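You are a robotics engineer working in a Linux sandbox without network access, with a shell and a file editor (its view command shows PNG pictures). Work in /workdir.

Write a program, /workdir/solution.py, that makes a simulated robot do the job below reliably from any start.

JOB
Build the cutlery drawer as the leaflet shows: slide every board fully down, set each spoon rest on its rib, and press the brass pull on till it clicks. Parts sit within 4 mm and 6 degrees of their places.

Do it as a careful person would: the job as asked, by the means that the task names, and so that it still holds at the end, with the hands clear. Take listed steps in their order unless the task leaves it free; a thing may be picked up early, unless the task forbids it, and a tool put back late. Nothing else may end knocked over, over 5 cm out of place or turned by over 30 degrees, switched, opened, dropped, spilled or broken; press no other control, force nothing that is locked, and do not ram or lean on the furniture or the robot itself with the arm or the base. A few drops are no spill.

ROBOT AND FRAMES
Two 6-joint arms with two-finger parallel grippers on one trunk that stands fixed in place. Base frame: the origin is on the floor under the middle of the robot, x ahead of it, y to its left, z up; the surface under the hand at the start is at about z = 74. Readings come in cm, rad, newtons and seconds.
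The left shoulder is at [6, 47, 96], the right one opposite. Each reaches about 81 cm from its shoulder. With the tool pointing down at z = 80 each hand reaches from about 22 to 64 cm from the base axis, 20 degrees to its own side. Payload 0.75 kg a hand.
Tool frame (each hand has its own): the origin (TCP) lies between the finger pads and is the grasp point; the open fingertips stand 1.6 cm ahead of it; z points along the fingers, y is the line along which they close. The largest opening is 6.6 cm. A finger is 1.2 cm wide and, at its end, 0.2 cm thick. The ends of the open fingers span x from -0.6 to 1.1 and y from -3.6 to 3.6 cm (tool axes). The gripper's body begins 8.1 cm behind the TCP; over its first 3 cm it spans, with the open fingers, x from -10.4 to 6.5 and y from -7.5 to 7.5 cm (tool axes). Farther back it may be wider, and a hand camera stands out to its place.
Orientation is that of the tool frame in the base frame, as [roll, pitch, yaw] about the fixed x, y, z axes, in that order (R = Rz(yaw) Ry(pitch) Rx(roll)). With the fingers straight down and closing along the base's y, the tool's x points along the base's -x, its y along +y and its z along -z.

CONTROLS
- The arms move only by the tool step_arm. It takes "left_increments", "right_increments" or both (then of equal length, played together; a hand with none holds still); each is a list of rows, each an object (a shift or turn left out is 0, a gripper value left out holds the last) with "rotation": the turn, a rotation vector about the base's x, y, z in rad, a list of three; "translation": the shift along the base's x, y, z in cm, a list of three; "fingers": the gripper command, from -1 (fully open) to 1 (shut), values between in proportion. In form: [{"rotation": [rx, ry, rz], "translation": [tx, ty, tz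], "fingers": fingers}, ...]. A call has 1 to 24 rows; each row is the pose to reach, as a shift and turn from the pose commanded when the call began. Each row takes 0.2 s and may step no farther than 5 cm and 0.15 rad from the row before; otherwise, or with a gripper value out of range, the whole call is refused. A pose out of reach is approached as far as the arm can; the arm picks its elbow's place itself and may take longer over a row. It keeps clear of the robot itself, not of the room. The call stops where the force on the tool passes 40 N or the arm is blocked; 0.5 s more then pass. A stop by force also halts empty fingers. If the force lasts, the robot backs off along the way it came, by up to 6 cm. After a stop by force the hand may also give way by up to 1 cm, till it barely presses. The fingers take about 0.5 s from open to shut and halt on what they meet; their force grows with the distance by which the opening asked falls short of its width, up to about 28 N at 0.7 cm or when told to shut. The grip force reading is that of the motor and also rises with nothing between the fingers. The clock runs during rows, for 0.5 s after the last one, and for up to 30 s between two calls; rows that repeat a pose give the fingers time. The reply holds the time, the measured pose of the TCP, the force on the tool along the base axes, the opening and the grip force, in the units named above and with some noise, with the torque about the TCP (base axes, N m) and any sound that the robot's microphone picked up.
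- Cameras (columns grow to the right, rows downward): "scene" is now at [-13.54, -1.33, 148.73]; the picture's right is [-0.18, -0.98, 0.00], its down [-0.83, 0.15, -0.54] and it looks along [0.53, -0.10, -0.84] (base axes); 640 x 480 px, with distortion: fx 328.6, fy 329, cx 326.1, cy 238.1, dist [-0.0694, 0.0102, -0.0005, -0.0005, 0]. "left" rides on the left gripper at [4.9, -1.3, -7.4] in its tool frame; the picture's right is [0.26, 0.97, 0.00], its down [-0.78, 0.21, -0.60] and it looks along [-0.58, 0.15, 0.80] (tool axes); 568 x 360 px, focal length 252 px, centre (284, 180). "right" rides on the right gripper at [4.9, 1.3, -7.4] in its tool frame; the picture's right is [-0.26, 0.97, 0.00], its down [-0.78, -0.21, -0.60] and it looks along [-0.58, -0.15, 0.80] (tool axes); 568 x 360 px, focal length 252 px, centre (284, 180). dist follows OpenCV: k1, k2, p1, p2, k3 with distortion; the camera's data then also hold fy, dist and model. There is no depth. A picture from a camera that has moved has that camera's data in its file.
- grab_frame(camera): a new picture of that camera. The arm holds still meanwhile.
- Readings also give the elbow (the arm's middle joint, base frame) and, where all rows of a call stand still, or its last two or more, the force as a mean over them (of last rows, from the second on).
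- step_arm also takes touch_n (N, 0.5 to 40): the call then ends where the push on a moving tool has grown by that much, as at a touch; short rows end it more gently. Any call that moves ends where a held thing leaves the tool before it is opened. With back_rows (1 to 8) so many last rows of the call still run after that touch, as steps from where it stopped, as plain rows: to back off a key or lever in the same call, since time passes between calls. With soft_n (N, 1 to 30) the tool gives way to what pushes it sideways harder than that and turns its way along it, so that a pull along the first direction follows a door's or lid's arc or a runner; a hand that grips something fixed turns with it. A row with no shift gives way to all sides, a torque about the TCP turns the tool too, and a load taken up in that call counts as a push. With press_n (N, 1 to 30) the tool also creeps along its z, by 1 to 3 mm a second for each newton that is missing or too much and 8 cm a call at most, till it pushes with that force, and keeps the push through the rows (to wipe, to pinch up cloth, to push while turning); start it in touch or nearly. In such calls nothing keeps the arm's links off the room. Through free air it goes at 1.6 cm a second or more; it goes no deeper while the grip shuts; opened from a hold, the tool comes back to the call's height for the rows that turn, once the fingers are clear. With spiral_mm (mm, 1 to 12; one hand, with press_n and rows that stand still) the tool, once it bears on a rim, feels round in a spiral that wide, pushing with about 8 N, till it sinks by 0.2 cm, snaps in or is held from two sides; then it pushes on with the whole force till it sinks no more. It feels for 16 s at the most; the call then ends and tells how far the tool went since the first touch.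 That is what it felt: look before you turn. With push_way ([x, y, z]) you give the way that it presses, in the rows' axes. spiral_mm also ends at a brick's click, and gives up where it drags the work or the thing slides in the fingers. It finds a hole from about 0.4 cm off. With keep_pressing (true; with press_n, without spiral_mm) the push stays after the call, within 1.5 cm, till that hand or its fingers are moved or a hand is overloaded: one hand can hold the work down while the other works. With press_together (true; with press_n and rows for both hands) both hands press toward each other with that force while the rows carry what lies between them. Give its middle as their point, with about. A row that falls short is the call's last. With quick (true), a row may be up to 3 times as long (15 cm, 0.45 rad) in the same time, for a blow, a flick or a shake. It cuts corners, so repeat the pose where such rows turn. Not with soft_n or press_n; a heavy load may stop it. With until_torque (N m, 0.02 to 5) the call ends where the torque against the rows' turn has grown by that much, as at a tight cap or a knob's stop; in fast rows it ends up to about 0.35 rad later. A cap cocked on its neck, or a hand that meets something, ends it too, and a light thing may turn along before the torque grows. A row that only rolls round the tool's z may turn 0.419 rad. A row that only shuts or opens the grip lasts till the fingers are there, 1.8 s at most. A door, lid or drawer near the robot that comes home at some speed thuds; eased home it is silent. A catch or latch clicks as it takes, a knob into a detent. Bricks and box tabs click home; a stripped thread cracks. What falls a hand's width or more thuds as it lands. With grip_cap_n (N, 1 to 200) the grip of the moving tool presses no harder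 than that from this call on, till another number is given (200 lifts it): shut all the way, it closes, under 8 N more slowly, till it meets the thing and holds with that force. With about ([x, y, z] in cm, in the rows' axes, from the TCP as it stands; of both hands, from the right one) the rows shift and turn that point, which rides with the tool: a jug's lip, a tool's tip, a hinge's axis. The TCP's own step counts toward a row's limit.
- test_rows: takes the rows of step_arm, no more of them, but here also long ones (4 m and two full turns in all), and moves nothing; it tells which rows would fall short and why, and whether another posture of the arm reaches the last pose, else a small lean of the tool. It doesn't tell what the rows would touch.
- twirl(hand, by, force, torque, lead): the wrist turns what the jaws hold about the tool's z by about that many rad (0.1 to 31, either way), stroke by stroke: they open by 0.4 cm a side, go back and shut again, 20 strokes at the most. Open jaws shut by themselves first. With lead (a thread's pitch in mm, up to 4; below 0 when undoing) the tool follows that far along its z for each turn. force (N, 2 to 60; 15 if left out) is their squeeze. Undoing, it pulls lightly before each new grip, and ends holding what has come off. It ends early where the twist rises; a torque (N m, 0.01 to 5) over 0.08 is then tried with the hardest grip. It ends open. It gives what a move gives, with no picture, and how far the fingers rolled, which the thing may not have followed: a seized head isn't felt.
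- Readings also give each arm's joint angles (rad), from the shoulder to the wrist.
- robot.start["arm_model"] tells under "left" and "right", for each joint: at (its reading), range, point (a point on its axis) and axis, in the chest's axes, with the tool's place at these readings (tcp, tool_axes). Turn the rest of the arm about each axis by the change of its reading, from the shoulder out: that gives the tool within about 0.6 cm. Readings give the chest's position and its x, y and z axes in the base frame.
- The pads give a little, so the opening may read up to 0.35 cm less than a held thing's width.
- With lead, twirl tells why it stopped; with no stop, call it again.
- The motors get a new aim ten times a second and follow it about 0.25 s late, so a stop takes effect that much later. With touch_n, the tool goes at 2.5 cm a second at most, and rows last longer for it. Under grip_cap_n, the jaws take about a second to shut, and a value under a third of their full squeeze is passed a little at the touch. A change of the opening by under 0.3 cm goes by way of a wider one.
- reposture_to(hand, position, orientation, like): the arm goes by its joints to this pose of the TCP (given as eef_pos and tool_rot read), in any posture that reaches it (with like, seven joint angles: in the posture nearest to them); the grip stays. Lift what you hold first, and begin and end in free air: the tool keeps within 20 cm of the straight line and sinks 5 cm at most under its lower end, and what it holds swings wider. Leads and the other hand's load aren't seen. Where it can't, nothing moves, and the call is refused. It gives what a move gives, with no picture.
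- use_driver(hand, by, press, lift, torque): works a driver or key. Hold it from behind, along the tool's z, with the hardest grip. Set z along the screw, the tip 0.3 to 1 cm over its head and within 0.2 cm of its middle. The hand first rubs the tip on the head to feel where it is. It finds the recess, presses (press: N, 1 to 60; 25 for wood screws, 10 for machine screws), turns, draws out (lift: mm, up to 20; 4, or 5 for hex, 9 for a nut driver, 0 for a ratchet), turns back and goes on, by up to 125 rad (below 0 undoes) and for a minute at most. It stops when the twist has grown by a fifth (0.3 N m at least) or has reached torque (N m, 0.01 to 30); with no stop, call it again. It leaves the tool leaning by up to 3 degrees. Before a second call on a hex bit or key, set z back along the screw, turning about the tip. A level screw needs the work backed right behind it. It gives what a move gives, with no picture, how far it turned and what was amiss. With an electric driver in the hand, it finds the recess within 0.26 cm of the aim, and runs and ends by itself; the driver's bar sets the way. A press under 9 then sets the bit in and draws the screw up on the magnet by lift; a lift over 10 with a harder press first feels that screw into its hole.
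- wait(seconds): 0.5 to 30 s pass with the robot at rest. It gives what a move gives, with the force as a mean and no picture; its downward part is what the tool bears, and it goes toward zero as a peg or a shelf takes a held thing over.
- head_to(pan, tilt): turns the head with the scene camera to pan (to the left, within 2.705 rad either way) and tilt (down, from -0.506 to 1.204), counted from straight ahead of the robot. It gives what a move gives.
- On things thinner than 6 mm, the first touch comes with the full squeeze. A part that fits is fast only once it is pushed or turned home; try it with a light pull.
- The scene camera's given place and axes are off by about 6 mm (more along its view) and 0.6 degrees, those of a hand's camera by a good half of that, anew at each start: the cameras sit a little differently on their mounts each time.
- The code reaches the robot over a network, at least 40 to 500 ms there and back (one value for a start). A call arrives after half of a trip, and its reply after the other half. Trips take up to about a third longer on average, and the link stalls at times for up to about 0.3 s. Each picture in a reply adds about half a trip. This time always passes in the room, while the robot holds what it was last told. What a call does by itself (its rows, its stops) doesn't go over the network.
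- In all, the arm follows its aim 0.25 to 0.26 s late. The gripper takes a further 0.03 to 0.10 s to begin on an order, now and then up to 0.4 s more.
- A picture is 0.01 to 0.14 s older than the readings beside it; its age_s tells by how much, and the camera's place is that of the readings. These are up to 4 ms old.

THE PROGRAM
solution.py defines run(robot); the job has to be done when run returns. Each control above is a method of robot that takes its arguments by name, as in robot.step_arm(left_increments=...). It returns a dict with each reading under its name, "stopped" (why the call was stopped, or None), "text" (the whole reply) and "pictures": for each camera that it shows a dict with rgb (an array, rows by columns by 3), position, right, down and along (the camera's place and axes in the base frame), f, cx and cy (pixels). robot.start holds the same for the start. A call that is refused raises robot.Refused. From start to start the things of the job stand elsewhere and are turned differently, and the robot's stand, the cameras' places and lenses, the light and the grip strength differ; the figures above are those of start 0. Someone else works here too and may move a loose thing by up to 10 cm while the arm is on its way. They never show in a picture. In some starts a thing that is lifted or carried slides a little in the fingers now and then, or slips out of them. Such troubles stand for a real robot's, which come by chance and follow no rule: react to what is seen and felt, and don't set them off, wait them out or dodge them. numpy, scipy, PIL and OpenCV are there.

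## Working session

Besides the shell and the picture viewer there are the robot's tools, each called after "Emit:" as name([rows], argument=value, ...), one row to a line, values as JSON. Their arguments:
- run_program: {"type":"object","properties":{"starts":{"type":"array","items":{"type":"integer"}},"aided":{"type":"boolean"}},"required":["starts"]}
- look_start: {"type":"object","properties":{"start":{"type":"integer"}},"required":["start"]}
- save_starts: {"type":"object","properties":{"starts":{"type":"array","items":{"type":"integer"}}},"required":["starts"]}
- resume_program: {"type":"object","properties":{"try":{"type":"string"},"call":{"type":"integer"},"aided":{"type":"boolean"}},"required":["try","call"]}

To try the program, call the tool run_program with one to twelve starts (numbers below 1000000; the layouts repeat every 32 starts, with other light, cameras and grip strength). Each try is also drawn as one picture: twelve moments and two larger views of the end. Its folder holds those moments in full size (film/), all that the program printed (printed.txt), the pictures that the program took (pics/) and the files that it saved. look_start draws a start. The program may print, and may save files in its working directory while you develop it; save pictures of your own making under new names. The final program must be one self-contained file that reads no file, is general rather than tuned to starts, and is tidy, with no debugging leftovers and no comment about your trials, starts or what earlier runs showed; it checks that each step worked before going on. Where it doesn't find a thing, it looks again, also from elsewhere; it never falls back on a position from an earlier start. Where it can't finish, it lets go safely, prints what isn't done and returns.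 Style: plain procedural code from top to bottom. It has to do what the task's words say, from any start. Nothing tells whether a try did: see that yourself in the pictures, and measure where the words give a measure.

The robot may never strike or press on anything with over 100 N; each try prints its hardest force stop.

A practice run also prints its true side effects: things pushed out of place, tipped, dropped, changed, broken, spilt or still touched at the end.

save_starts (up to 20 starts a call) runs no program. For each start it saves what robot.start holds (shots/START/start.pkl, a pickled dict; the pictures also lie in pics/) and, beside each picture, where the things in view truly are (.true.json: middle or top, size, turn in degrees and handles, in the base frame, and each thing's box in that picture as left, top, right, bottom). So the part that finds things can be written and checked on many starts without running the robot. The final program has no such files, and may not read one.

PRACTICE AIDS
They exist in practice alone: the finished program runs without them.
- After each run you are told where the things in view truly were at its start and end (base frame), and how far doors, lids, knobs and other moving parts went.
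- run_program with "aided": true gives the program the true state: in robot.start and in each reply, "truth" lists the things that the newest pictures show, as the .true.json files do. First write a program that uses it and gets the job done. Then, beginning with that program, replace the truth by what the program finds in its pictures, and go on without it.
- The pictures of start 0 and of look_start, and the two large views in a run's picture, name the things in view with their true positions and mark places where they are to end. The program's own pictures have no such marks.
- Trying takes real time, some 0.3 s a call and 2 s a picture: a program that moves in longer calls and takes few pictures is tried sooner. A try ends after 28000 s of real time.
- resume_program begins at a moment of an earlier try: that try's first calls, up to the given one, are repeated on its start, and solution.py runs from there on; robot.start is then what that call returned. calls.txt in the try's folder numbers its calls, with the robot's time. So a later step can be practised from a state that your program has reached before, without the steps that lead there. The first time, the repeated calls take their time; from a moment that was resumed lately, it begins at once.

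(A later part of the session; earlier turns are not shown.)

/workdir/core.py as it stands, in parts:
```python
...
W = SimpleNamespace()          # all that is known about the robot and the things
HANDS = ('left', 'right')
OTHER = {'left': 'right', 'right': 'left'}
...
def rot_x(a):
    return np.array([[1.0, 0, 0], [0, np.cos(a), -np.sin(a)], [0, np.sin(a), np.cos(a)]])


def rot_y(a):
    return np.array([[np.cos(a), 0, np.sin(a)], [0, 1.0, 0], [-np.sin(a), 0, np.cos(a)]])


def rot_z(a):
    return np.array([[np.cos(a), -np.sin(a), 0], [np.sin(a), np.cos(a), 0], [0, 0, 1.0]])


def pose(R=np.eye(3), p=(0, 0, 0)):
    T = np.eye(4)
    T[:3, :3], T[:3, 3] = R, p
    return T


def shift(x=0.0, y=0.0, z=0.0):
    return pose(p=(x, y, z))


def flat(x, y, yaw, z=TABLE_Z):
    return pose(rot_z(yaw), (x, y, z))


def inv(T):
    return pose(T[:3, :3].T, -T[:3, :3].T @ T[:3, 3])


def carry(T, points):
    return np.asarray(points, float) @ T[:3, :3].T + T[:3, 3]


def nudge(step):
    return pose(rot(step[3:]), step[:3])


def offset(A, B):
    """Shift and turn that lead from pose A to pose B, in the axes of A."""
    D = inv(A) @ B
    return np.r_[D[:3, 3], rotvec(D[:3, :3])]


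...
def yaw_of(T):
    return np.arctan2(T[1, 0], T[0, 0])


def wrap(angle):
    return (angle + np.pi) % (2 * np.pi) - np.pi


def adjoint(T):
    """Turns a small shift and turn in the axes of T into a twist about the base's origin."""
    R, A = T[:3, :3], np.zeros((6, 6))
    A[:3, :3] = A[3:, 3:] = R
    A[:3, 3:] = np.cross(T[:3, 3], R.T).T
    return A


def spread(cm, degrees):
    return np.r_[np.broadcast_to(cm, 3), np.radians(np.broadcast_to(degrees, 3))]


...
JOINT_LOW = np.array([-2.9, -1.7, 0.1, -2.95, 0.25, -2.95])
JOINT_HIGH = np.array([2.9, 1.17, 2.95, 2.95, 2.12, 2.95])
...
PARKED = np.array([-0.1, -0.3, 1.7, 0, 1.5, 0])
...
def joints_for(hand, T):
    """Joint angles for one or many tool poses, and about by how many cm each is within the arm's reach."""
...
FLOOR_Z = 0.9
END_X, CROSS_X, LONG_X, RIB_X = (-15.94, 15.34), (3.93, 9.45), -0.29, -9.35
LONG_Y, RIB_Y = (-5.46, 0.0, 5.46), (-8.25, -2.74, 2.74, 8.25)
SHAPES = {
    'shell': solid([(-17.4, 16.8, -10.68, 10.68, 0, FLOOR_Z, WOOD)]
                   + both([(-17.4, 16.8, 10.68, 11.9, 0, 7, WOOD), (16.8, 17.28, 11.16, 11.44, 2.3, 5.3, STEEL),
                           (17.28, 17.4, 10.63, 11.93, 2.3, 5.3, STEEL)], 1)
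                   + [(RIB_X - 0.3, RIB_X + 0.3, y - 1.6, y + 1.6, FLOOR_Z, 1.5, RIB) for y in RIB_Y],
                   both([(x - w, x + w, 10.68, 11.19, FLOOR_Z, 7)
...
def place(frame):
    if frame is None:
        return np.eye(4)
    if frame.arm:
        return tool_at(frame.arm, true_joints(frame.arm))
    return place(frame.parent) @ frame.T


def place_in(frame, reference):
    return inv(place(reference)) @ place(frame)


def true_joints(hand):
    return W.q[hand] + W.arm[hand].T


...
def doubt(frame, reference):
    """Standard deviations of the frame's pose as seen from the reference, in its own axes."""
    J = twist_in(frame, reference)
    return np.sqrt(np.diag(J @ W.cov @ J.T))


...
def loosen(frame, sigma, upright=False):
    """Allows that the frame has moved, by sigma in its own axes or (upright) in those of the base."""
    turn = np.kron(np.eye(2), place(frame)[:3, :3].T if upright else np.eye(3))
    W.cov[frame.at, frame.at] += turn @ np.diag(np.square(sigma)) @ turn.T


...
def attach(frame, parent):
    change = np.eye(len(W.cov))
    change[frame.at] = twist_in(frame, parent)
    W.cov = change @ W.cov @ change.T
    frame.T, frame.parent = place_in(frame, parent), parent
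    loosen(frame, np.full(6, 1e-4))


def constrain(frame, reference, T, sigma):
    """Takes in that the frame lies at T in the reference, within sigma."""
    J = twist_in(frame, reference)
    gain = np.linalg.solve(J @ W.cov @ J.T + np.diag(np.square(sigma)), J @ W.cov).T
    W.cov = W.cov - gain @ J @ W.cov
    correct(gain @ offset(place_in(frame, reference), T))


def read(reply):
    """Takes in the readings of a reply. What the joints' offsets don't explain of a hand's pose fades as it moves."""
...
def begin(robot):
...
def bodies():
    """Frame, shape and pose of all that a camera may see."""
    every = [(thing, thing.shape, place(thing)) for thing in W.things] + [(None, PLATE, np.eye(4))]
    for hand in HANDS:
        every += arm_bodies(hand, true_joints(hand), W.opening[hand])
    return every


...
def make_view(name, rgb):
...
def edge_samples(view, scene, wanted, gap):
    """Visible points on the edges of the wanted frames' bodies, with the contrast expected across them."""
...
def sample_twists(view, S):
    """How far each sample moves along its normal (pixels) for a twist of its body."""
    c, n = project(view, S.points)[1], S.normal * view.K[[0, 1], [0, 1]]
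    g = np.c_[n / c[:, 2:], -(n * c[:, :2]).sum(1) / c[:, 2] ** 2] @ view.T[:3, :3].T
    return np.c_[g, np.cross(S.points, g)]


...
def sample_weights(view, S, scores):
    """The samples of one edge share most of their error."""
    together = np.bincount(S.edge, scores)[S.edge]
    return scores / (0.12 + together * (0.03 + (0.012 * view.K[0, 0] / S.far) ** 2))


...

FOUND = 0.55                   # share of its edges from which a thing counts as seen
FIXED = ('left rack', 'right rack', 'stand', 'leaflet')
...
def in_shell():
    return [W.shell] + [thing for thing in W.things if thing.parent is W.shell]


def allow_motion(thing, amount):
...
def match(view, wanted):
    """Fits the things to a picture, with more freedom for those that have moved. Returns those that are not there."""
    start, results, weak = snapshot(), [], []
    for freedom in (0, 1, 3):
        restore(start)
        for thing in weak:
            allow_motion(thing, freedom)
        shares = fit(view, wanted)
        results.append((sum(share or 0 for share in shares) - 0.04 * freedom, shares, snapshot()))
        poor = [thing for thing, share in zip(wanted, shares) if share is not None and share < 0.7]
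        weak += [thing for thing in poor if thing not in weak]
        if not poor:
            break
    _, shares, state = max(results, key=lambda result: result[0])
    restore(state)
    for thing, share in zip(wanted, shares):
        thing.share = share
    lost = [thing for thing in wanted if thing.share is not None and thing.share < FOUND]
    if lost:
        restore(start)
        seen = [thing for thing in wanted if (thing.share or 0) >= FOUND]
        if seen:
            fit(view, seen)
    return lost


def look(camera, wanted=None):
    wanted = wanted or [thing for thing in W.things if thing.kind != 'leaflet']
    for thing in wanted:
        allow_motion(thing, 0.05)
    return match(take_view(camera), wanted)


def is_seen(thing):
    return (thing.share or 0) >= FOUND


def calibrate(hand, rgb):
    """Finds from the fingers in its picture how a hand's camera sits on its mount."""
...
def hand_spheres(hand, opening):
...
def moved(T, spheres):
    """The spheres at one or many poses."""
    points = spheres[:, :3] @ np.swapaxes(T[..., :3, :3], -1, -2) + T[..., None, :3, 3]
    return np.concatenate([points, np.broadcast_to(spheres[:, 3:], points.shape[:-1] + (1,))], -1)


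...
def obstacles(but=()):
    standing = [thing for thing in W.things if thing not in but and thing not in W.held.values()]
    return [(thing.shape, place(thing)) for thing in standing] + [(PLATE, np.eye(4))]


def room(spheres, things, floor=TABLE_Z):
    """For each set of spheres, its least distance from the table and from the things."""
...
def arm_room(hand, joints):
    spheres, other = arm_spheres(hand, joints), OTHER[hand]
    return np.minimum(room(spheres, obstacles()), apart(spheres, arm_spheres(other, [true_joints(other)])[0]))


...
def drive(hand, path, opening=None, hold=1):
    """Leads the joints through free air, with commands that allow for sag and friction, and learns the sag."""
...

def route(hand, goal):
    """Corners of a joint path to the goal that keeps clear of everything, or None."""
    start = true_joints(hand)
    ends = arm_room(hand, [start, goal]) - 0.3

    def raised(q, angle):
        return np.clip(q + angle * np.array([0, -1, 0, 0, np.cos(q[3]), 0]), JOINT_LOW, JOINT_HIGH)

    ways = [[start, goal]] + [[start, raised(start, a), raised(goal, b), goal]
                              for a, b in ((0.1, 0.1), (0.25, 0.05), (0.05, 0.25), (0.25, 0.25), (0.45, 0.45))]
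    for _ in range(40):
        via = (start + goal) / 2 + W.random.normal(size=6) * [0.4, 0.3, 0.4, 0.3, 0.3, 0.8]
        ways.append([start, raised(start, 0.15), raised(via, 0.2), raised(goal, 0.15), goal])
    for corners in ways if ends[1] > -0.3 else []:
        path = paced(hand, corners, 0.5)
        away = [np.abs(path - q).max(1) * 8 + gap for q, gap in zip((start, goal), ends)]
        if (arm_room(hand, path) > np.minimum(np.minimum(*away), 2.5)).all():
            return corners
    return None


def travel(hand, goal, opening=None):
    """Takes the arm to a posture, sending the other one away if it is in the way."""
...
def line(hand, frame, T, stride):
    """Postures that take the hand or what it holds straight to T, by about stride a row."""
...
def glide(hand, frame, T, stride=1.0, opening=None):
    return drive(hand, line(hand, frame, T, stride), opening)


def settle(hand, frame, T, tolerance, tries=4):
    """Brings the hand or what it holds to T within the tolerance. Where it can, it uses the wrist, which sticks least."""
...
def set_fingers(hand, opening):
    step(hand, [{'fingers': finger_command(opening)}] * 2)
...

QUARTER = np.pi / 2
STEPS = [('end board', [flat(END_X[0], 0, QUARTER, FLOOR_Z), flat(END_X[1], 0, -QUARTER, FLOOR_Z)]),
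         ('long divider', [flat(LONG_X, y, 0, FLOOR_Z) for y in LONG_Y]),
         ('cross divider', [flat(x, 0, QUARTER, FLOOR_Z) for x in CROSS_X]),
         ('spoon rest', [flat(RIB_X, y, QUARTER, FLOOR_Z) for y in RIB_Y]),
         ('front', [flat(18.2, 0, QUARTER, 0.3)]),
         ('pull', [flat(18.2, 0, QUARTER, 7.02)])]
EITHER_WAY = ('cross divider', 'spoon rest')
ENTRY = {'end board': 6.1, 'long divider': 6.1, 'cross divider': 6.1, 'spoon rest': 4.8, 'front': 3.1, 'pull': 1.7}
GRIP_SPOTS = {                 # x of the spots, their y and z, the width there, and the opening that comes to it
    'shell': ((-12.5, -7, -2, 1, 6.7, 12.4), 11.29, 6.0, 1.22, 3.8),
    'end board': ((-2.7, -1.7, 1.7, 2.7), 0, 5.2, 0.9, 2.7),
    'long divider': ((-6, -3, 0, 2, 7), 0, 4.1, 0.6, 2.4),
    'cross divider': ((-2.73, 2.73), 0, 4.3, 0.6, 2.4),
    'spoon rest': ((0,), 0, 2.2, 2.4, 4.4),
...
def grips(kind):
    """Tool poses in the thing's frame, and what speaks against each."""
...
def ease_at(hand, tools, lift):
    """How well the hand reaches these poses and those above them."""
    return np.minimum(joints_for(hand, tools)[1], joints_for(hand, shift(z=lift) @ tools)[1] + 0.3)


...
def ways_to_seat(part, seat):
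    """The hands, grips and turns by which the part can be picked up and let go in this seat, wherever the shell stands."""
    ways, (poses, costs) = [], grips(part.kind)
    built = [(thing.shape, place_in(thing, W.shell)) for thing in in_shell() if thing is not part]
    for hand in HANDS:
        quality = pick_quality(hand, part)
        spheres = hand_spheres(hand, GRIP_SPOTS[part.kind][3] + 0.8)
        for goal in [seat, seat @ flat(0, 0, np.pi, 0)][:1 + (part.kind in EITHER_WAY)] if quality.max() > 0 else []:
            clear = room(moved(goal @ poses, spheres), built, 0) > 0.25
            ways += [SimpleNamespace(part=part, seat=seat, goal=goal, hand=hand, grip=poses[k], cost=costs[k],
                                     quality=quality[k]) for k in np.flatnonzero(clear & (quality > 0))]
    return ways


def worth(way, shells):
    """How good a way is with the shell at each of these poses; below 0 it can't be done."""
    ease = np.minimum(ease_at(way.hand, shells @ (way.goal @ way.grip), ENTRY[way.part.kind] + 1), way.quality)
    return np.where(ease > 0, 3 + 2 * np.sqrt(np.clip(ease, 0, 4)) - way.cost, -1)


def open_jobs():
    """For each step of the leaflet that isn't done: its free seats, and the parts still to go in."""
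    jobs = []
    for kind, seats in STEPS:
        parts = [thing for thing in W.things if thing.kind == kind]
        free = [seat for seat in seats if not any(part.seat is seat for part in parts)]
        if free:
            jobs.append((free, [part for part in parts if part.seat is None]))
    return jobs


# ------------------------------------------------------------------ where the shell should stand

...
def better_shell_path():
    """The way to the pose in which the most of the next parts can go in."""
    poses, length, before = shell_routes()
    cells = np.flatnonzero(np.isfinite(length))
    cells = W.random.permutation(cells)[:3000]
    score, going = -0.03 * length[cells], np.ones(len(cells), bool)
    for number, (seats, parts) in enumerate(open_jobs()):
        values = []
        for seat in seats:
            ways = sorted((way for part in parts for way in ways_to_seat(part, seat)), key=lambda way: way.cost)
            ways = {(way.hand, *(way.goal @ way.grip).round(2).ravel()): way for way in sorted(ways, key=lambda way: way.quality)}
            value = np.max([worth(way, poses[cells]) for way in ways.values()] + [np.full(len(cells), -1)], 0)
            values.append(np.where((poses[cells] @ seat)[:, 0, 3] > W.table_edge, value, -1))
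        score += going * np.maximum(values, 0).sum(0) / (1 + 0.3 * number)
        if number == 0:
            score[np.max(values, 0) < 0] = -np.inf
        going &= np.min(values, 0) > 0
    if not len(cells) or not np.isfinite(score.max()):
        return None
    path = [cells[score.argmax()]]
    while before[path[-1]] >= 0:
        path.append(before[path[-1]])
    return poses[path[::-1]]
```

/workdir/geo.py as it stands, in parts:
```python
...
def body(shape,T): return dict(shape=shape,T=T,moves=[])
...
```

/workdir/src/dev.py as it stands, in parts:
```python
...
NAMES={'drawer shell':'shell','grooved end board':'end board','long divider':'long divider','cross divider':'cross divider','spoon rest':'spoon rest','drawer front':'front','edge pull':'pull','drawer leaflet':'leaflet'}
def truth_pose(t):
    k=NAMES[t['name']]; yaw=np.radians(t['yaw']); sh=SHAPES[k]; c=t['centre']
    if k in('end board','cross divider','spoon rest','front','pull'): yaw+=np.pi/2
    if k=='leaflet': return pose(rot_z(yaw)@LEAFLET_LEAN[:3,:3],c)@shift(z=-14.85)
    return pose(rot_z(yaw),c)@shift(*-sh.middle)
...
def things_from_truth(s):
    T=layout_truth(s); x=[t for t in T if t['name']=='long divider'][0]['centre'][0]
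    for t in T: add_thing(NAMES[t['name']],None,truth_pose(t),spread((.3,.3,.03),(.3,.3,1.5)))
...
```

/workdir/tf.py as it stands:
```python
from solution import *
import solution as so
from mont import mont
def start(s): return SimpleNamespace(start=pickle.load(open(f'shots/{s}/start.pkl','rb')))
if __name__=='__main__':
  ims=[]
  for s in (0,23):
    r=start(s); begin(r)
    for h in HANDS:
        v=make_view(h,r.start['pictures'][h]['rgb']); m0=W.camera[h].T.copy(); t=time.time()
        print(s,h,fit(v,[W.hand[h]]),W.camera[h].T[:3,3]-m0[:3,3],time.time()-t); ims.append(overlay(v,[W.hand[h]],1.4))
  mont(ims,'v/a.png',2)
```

View /workdir/v/a.png

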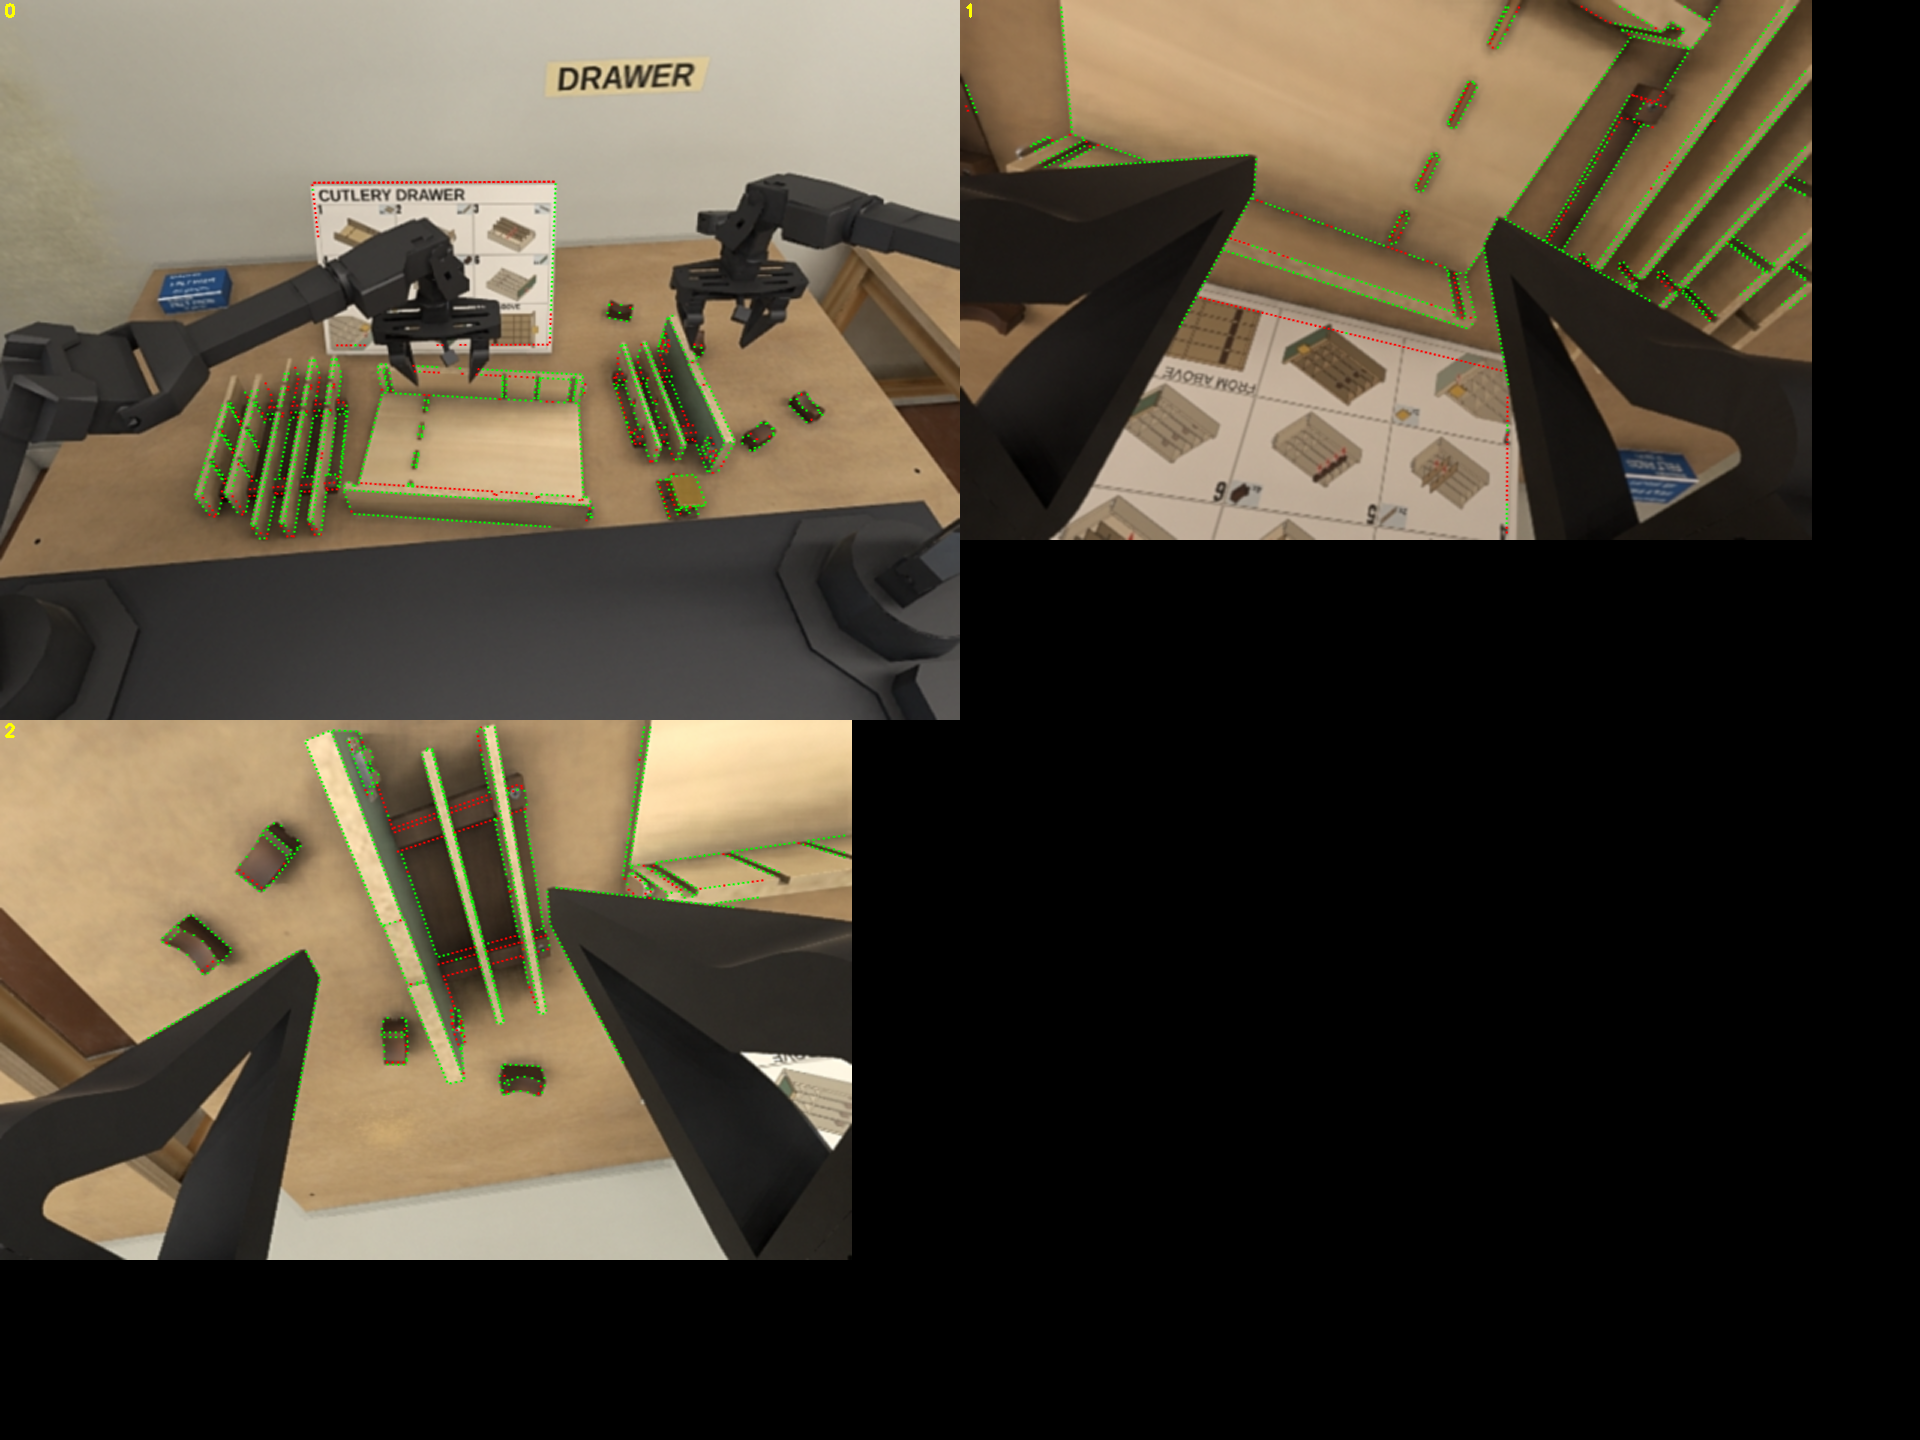

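```bash
cd /workdir; python - <<'E'
s=open('src/e_track.py').read()
s=s.replace("FOUND = 0.55                   # share of its edges from which a thing counts as seen","FOUND, CLEAR = 0.48, 0.63      # share of its edges from which a thing counts as seen, and as seen well")
s=s.replace("share < 0.7]","share < CLEAR]").replace("if thing.kind != 'leaflet']","if thing.kind not in FIXED]")
open('src/e_track.py','w').write(s)
s=open('src/f_motion.py').read()
s=s.replace('''
    def raised(q, angle):
        return np.clip(q + angle * np.array([0, -1, 0, 0, np.cos(q[3]), 0]), JOINT_LOW, JOINT_HIGH)

''','').replace('''def route(hand, goal):''','''def raised(q, angle):
    return np.clip(q + angle * np.array([0, -1, 0, 0, np.cos(q[3]), 0]), JOINT_LOW, JOINT_HIGH)


def route(hand, goal):''')
open('src/f_motion.py','w').write(s)
s=open('src/g_plan.py').read()
a=s.index('QUARTER ='); b=s.index('EITHER_WAY =')
s=s[:a]+'''QUARTER = np.pi / 2
SEATS = {                      # in the shell's frame, in the order of the leaflet
    'end board': [flat(END_X[0], 0, QUARTER, FLOOR_Z), flat(END_X[1], 0, -QUARTER, FLOOR_Z)],
    'long divider': [flat(LONG_X, y, 0, FLOOR_Z) for y in LONG_Y],
    'cross divider': [flat(x, 0, QUARTER, FLOOR_Z) for x in CROSS_X],
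    'spoon rest': [flat(RIB_X, y, QUARTER, FLOOR_Z) for y in RIB_Y],
    'front': [flat(18.2, 0, QUARTER, 0.3)],
    'pull': [flat(18.2, 0, QUARTER, 7.02)]}
'''+s[b:]
s=s.replace('''        for goal in [seat, seat @ flat(0, 0, np.pi, 0)][:1 + (part.kind in EITHER_WAY)] if quality.max() > 0 else []:
''','''        for turn in (0, np.pi) if part.kind in EITHER_WAY else (0,):
            goal = SEATS[part.kind][seat] @ pose(rot_z(turn))
''')
s=s.replace('''    for kind, seats in STEPS:
        parts = [thing for thing in W.things if thing.kind == kind]
        free = [seat for seat in seats if not any(part.seat is seat for part in parts)]
        if free:
            jobs.append((free, [part for part in parts if part.seat is None]))
''','''    for kind, seats in SEATS.items():
        parts = [thing for thing in W.things if thing.kind == kind]
        free = [seat for seat in range(len(seats)) if seat not in [part.seat for part in parts]]
        if free:
            jobs.append((kind, free, [part for part in parts if part.seat is None]))
''')
s=s.replace("its free seats, and the parts","the kind of part, its free seats, and the parts")
s=s.replace("for number, (seats, parts) in enumerate","for number, (kind, seats, parts) in enumerate").replace("(poses[cells] @ seat)","(poses[cells] @ SEATS[kind][seat])")
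s=s.replace('''            ways = sorted((way for part in parts for way in ways_to_seat(part, seat)), key=lambda way: way.cost)
            ways = {(way.hand, *(way.goal @ way.grip).round(2).ravel()): way for way in sorted(ways, key=lambda way: way.quality)}
''','''            ways = sorted((way for part in parts for way in ways_to_seat(part, seat)), key=lambda way: way.quality)
            ways = {(way.hand, *(way.goal @ way.grip).round(2).ravel()): way for way in ways}
''')
s=s.replace('''# ------------------------------------------------------------------ where the shell''','''def best_way():
    """The best way to go on with the shell where it stands, or None."""
    _, seats, parts = open_jobs()[0]
    ways = [way for part in parts for seat in seats for way in ways_to_seat(part, seat)]
    values = [worth(way, place(W.shell)) for way in ways]
    return ways[np.argmax(values)] if ways and max(values) > 0 else None


# ------------------------------------------------------------------ where the shell''')
s+='''

def hold_on_shell(path):
    """The hand and grip that take the shell farthest along the path with the least twist, and how far that is."""
    (poses, costs), options = grips('shell'), []
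    built = [(thing.shape, place_in(thing, W.shell)) for thing in in_shell()[1:]]
    tools = path[:, None] @ poses
    ahead = np.array([offset(T, path[min(k + 3, len(path) - 1)]) for k, T in enumerate(path)])[:, None]
    lever = poses[:, 0, 3] * ahead[..., 1] - poses[:, 1, 3] * ahead[..., 0]
    torque = np.abs(120 * ahead[..., 5] - lever) / (np.linalg.norm(ahead * [1, 1, 0, 0, 0, 11], axis=-1) + 1e-6)
    for hand in HANDS:
        spheres = hand_spheres(hand, GRIP_SPOTS['shell'][4])
        good = (joints_for(hand, tools)[1] > 1.2) & (room(moved(poses, spheres), built, 0) > 0.3)
        good[0] &= ease_at(hand, tools[0], 3.5) > 0.3
        for k in range(0, len(path), 3):
            good[k, good[k]] = room(moved(tools[k, good[k]], spheres), obstacles(but=in_shell())) > 0.5
        good = good.cumprod(0)
        score = (good * np.clip(1.3 - torque / 12, 0.1, 1)).sum(0) - costs
        options += [(score[k], hand, poses[k], good[:, k].sum() - 1) for k in np.flatnonzero(good.sum(0) > 1)]
    return max(options, key=lambda option: option[0])[1:] if options else None


# ------------------------------------------------------------------ where to look from

def viewpoints(hand, spots, distances):
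    """Postures, clear of everything, from which the hand's camera faces one of the spots."""
    count, lens = 1500, W.lens[hand]
    heading, drop = W.random.uniform(-np.pi, np.pi, count), W.random.uniform(0.35, 1.45, count)
    sight = np.c_[np.cos(heading) * np.cos(drop), np.sin(heading) * np.cos(drop), -np.sin(drop)]
    eyes = spots[W.random.integers(len(spots), size=count)] - sight * W.random.uniform(*distances, (count, 1))
    raise_aim = rot_x(np.arctan(-0.5 * lens.K[1, 2] / lens.K[1, 1]))
    cameras = np.array([pose(rot_z(a) @ rot_y(QUARTER + b) @ rot_z(roll) @ raise_aim, eye)
                        for a, b, roll, eye in zip(heading, drop, W.random.uniform(-np.pi, np.pi, count), eyes)])
    joints, ease = joints_for(hand, cameras @ inv(place_in(W.camera[hand], W.arm[hand])))
    joints = joints[(ease > 1) & (np.abs(joints[:, 3]) < 1.7)][:120]
    return joints[arm_room(hand, joints) > 3] if len(joints) else joints


def expected_doubt(hand, q, part, prior):
    """How unsure the part's ends would still be, relative to the shell, after a picture from this posture."""
    now, W.q[hand] = W.q[hand], q - W.arm[hand].T
    view = SimpleNamespace(name=hand, K=W.lens[hand].K, size=W.lens[hand].size, T=place(W.camera[hand]))
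    scene = bodies()
    S = edge_samples(view, scene, [W.shell, part] + in_shell()[1:], 8.0)
    W.q[hand] = now
    G = sample_twists(view, S) @ adjoint(place(part))
    J = np.c_[G * (S.body == [body[0] for body in scene].index(part))[:, None], G]
    information = J.T @ (J * sample_weights(view, S, np.where(np.abs(S.sign) > 0.25, 1.5, 0.2))[:, None])
    information += np.diag(np.r_[prior, spread(0.5, 1)] ** -2.0)
    half = part.shape.high[0]
    return np.sqrt(np.diag(np.linalg.inv(information))[:6] @ np.array([1, 1.5, 0.7, 2, 0.7 * half, 1.5 * half]) ** 2)


def watch(hand, part):
    """Takes the hand to where its camera best shows how the part lies in the shell."""
    ends = carry(place(part), [(x * part.shape.high[0], 0, 0) for x in (-0.9, -0.4, 0.4, 0.9)])
    joints, now = viewpoints(hand, ends, (15, 32))[:30], true_joints(hand)
    if arm_room(hand, [now])[0] > 3:
        joints = np.vstack([now, joints])
    prior = np.maximum(doubt(part, W.shell) * 2, spread(0.08, 0.3))
    costs = [expected_doubt(hand, q, part, prior) * (1 + 0.08 * np.abs(q - now).max() + 0.1 * (q != now).any()) for q in joints]
    for k in np.argsort(costs)[:4]:
        if route(hand, joints[k]) is not None:
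            return travel(hand, joints[k])
    return False
'''
open('src/g_plan.py','w').write(s)
E
cat > src/h_skills.py <<'E'
# ------------------------------------------------------------------ taking hold

def lift(hand, height, opening=None):
    """Raises the hand straight up as far as the arm allows, and from the shoulder beyond that."""
    T = place(W.arm[hand])
    straight = max([z for z in np.linspace(0, height, 8) if joints_for(hand, shift(z=z) @ T)[1] > -0.3], default=0)
    path = line(hand, W.arm[hand], shift(z=straight) @ T, 1.0)
    path += [raised(path[-1], z / 50) for z in np.arange(1, height - straight + 0.5)]
    return drive(hand, path, opening)


def above(hand, T, height):
    """A posture with the hand about this high over T."""
    straight = max([z for z in np.linspace(0, height, 8) if joints_for(hand, shift(z=z) @ T)[1] > 0], default=0)
    return raised(joints_for(hand, shift(z=straight) @ T)[0], (height - straight) / 50)


def let_go(hand, opening):
    set_fingers(hand, opening)
    W.held[hand] = None


def grasp(hand, thing, grip):
    """Brings the fingers round the thing, by sight, and shuts them. Tells whether they hold it."""
    (width, opening), expected = GRIP_SPOTS[thing.kind][3:], place(thing)
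    over = thing.shape.high[2] - grip[2, 3] + 2.4
    if not travel(hand, above(hand, expected @ grip, over + 3), opening):
        return False
    if abs(W.opening[hand] - opening) > 0.3:
        set_fingers(hand, opening)
    for height in (over, 0):
        look(hand)
        if not is_seen(thing) or np.linalg.norm(offset(expected, place(thing)) * [1, 1, 1, 8, 8, 8]) > 3:
            return False
        T = shift(z=height) @ place(thing) @ grip
        glide(hand, W.hand[hand], T)
        settle(hand, W.hand[hand], T, spread((0.25, 0.15, 0.25), (1.5, 2, 1.2)), 2)
    set_fingers(hand, 0)
    if abs(W.opening[hand] + 0.12 - width) < 0.3:
        return True
    let_go(hand, opening)
    lift(hand, over + 2)
    return False


def holds(hand):
    return abs(W.opening[hand] + 0.12 - GRIP_SPOTS[W.held[hand].kind][3]) < 0.3


def pick(way):
    hand, part = way.hand, way.part
    if not grasp(hand, part, way.grip):
        return False
    attach(part, W.hand[hand])
    W.held[hand] = part
    lift(hand, 5)
    loosen(part, spread((0.15, 0.4, 0.15), (4, 2, 3)))
    constrain(part, W.hand[hand], inv(way.grip), spread((3, 0.1, 3), (1, 30, 0.6)))
    look(hand)
    return holds(hand)


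# ------------------------------------------------------------------ sliding the shell

def drag(hand, grip, path):
    """Leads the gripped shell along the path by sight. Returns the step of the path that it has come to."""
    shell, at, stalled = W.shell, 0, 0
    while stalled < 3:
        before, tool = place(shell), place(W.hand[hand])
        goal = path[min(at + 2, len(path) - 1)]
        lag = offset(before @ grip, tool) * [0.7, 0.7, 0, 0, 0, 0] + np.r_[0, 0, 0, grip[2, :3]] * wrap(yaw_of(tool @ inv(grip)) - yaw_of(before))
        T = goal @ grip @ nudge(lag.clip(-spread(1, 20), spread(1, 20)))
        if joints_for(hand, T)[1] < -0.2 or not glide(hand, W.hand[hand], T, 0.8):
            break
        carried = place(W.hand[hand]) @ inv(tool) @ before
        shell.T = flat(*carried[:2, 3], yaw_of(carried), before[2, 3])
        loosen(shell, spread((0.6, 0.6, 0.02), (0.1, 0.1, 3.5)), upright=True)
        look('scene', in_shell())
        look(hand, in_shell())
        misses = [np.linalg.norm(offset(place(shell), T) * [1, 1, 0, 0, 0, 14]) for T in path[at:at + 4]]
        at, stalled = at + np.argmin(misses), 0 if np.argmin(misses) else stalled + 1
        if at == len(path) - 1 or W.opening[hand] < 0.6:
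            break
    return at


def slide_shell(path):
    for _ in range(5):
        hold = hold_on_shell(path) if len(path) > 1 else None
        if hold is None:
            return
        hand, grip, last = hold
        travel(OTHER[hand], PARKED)
        if not grasp(hand, W.shell, grip):
            return
        path = path[drag(hand, grip, path[:last + 1]):]
        let_go(hand, GRIP_SPOTS['shell'][4])
        lift(hand, 5)
        allow_motion(W.shell, 0.5)
        look(hand, in_shell())
        path[0] = place(W.shell)
        if len(path) < 3:
            return
E
cat >> src/dev.py <<'E'
def now(): return W.reply['time_s']
def P(*a): print(f'[{now():.0f}]',*a,flush=True)
def mm(x): return '['+' '.join(f'{v:.1f}' for v in np.r_[x[:3]*10,np.degrees(x[3:])])+']'
def dump():
    d={k:v for k,v in vars(W).items() if k not in('robot','reply')}; d['reply']={k:v for k,v in W.reply.items() if k not in('pictures',)}; return d
def save(tag):
    pickle.dump(dump(),open(f'ck_{tag}.pkl','wb')); P('CHECKPOINT',tag,'call',W.calls)
def load(f,robot=None):
    vars(W).clear(); vars(W).update(pickle.load(open(f,'rb'))); W.robot=robot and counted(robot)
    for t in W.things: t.shape=SHAPES[t.kind]
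def counted(robot):
    def wrap_(name):
        def f(**k):
            r=getattr(robot,name)(**k); W.calls+=1
            if 'truth' in r and r['truth']: W.truth=r['truth']['things'] if isinstance(r['truth'],dict) else r['truth']
            if name=='grab_frame': W.rgb=r['pictures'][k['camera']]['rgb']
            if name=='step_arm' and (r['stopped'] or 'out of reach' in r['text']): P('STOP',r['stopped'],[l for l in r['text'].split('\n') if 'reach' in l])
            return r
        return f
    return SimpleNamespace(start=robot.start,Refused=robot.Refused,**{n:wrap_(n) for n in('step_arm','grab_frame','head_to','wait','test_rows','reposture_to')})
SHORT={'shell':'S','end board':'E','long divider':'L','cross divider':'C','spoon rest':'r','front':'F','pull':'P'}
_match=match
def match(view,wanted):
    if hasattr(W,'calls'):
        d=dump(); d['things_wanted']=wanted; d['camera_name']=view.name
        for t in W.things: t.shape=None
        pickle.dump(d,open(f'look{W.calls:04d}.pkl','wb'))
        for t in W.things: t.shape=SHAPES[t.kind]
    lost=_match(view,wanted)
    if hasattr(W,'calls'):
        P(f'  look#{W.calls}',view.name,' '.join(f'{SHORT.get(t.kind,t.kind)}{t.share*100:.0f}' for t in wanted if t.share is not None),f's{getattr(view,"surprise",0):.1f}')
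    return lost
def relook(f):
    load(f); return make_view(W.camera_name,W.rgb),W.things_wanted
def true_of(thing):
    c=carry(place(thing),thing.shape.middle); L=[t for t in getattr(W,'truth',[]) if NAMES.get(t['name'])==thing.kind]
    return min(L,key=lambda t:np.linalg.norm(c-t['centre'])) if L else None
def true_err(thing):
    t=true_of(thing)
    return 'no truth' if t is None else f"err {(carry(place(thing),thing.shape.middle)-t['centre'])*10} yaw {np.degrees(wrap(yaw_of(place(thing))-yaw_of(truth_pose(t)))):.1f} tilt {t['tilt']}"
def traced(name):
    f=globals()[name]
    def g(*a,**k):
        t=time.process_time(); r=f(*a,**k); P(name,*[x if isinstance(x,str) else getattr(x,'kind','') for x in a],'->',r if isinstance(r,(bool,np.bool_,int,np.integer,str)) or r is None else type(r).__name__,f'cpu {time.process_time()-t:.1f}'); return r
    globals()[name]=g
def start_number(): return int(os.getcwd().split('start')[-1].split('_')[0])
def dev_begin(robot):
    begin(robot); W.calls=0; W.robot=counted(robot); things_from_truth(start_number())
    for h in HANDS: calibrate(h,robot.start['pictures'][h]['rgb'])
    for h in HANDS: travel(h,PARKED)
    look('scene')
E
cat > exp.py <<'E'
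for n in ('grasp','pick','drag','slide_shell','better_shell_path','watch','best_way'): traced(n)
def run(robot):
    dev_begin(robot)
    for _ in range(3):
        way=best_way()
        if way: break
        path=better_shell_path(); P('path',len(path),path[0][:2,3],np.degrees(yaw_of(path[0])),path[-1][:2,3],np.degrees(yaw_of(path[-1])))
        slide_shell(path); P('shell',place(W.shell)[:2,3],np.degrees(yaw_of(place(W.shell))),true_err(W.shell))
    hand,part=way.hand,way.part; P('way',hand,way.seat,way.grip[:3,2:].T.ravel())
    if not pick(way): return
    P(true_err(part),mm(offset(inv(way.grip),part.T)),W.opening)
    hover=lambda z: place(W.shell)@shift(z=ENTRY[part.kind]+z)@way.goal
    P(travel(hand,above(hand,hover(0)@inv(part.T),3)))
    near=[part]+in_shell()
    look(hand,near); glide(hand,part,hover(1.2)); watch(OTHER[hand],part)
    W.way=way; save('hover')
    for k in range(5):
        for c in (OTHER[hand],hand):
            look(c,near); P(mm(offset(hover(0),place(part))),'sd',mm(doubt(part,W.shell)*10))
        P(true_err(part),'|',true_err(W.shell))
        r=settle(hand,part,hover(0.4),spread((.06,.03,.15),(1.2,.8,.12))); P('settle',r,mm(offset(hover(0),place(part))))
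E
cat > mk.sh <<'E'
#!/bin/sh
cd /workdir; cat src/[a-y]_*.py > core.py
if [ "$1" = final ]; then cp core.py solution.py; else cat core.py src/dev.py ${1:-exp.py} > solution.py; fi
E
./mk.sh; cat > tf4.py <<'E'
from tf import *
for s in map(int,sys.argv[1:]):
    r=start(s); begin(r); things_from_truth(s)
    for h in HANDS: W.q[h]=PARKED.copy()
    w=best_way(); path=better_shell_path(); print(s,w is not None,len(path),path[0][:2,3],np.degrees(yaw_of(path[0])),path[-1][:2,3],np.degrees(yaw_of(path[-1])))
    t=time.time(); h=hold_on_shell(path); print(h and (h[0],h[1][:3,3],h[2]),time.time()-t)
E
python tf4.py 0 1 2 8 20 23
```

```text
[0] best_way -> SimpleNamespace cpu 0.7
[0] better_shell_path -> ndarray cpu 8.2
0 True 19 [37.2 -4.5] 90.0 [38.2  2.5] -1.4033418597069752e-14
('left', array([-2.  , 11.29,  6.  ]), np.int64(18)) 0.28382325172424316
[0] best_way -> SimpleNamespace cpu 0.7
[0] better_shell_path -> ndarray cpu 5.4
1 True 24 [40.8  1. ] 92.0 [37.8  4. ] 1.9999999999999634
('left', array([-7.  , 11.29,  5.98]), np.int64(23)) 0.3569931983947754
[0] best_way -> SimpleNamespace cpu 0.8
[0] better_shell_path -> ndarray cpu 7.0
2 True 20 [41.5 -4.3] -92.0 [37.5  2.7] 2.9999999999999916
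('right', array([ 12.4 , -11.29,   5.98]), np.int64(19)) 0.2926616668701172
[0] best_way -> SimpleNamespace cpu 0.7
[0] better_shell_path -> ndarray cpu 6.4
8 True 34 [51.3 -5. ] 90.0 [38.3 -1. ] -109.99999999999999
('right', array([ 1.  , 11.29,  5.98]), np.int64(33)) 0.35483694076538086
[0] best_way -> SimpleNamespace cpu 0.6
[0] better_shell_path -> ndarray cpu 6.0
20 True 7 [41.4 -2.5] -1.0 [37.4  3.5] -1.0
('right', array([  6.7 , -11.29,   6.  ]), np.int64(6)) 0.11345839500427246
[0] best_way -> SimpleNamespace cpu 0.6
[0] better_shell_path -> ndarray cpu 4.6
23 True 4 [36.4 -2.6] -99.0 [37.4 -2.6] -114.0
('left', array([  1.  , -11.29,   6.  ]), np.int64(3)) 0.09628152847290039
```

```bash
cd /workdir; python - <<'E'
s=open('exp.py').read()
s=s.replace("        way=best_way()\n        if way: break\n","        way=best_way()\n        if way and _: break\n")
open('exp.py','w').write(s)
E
./mk.sh
```

```text
(no output)
```

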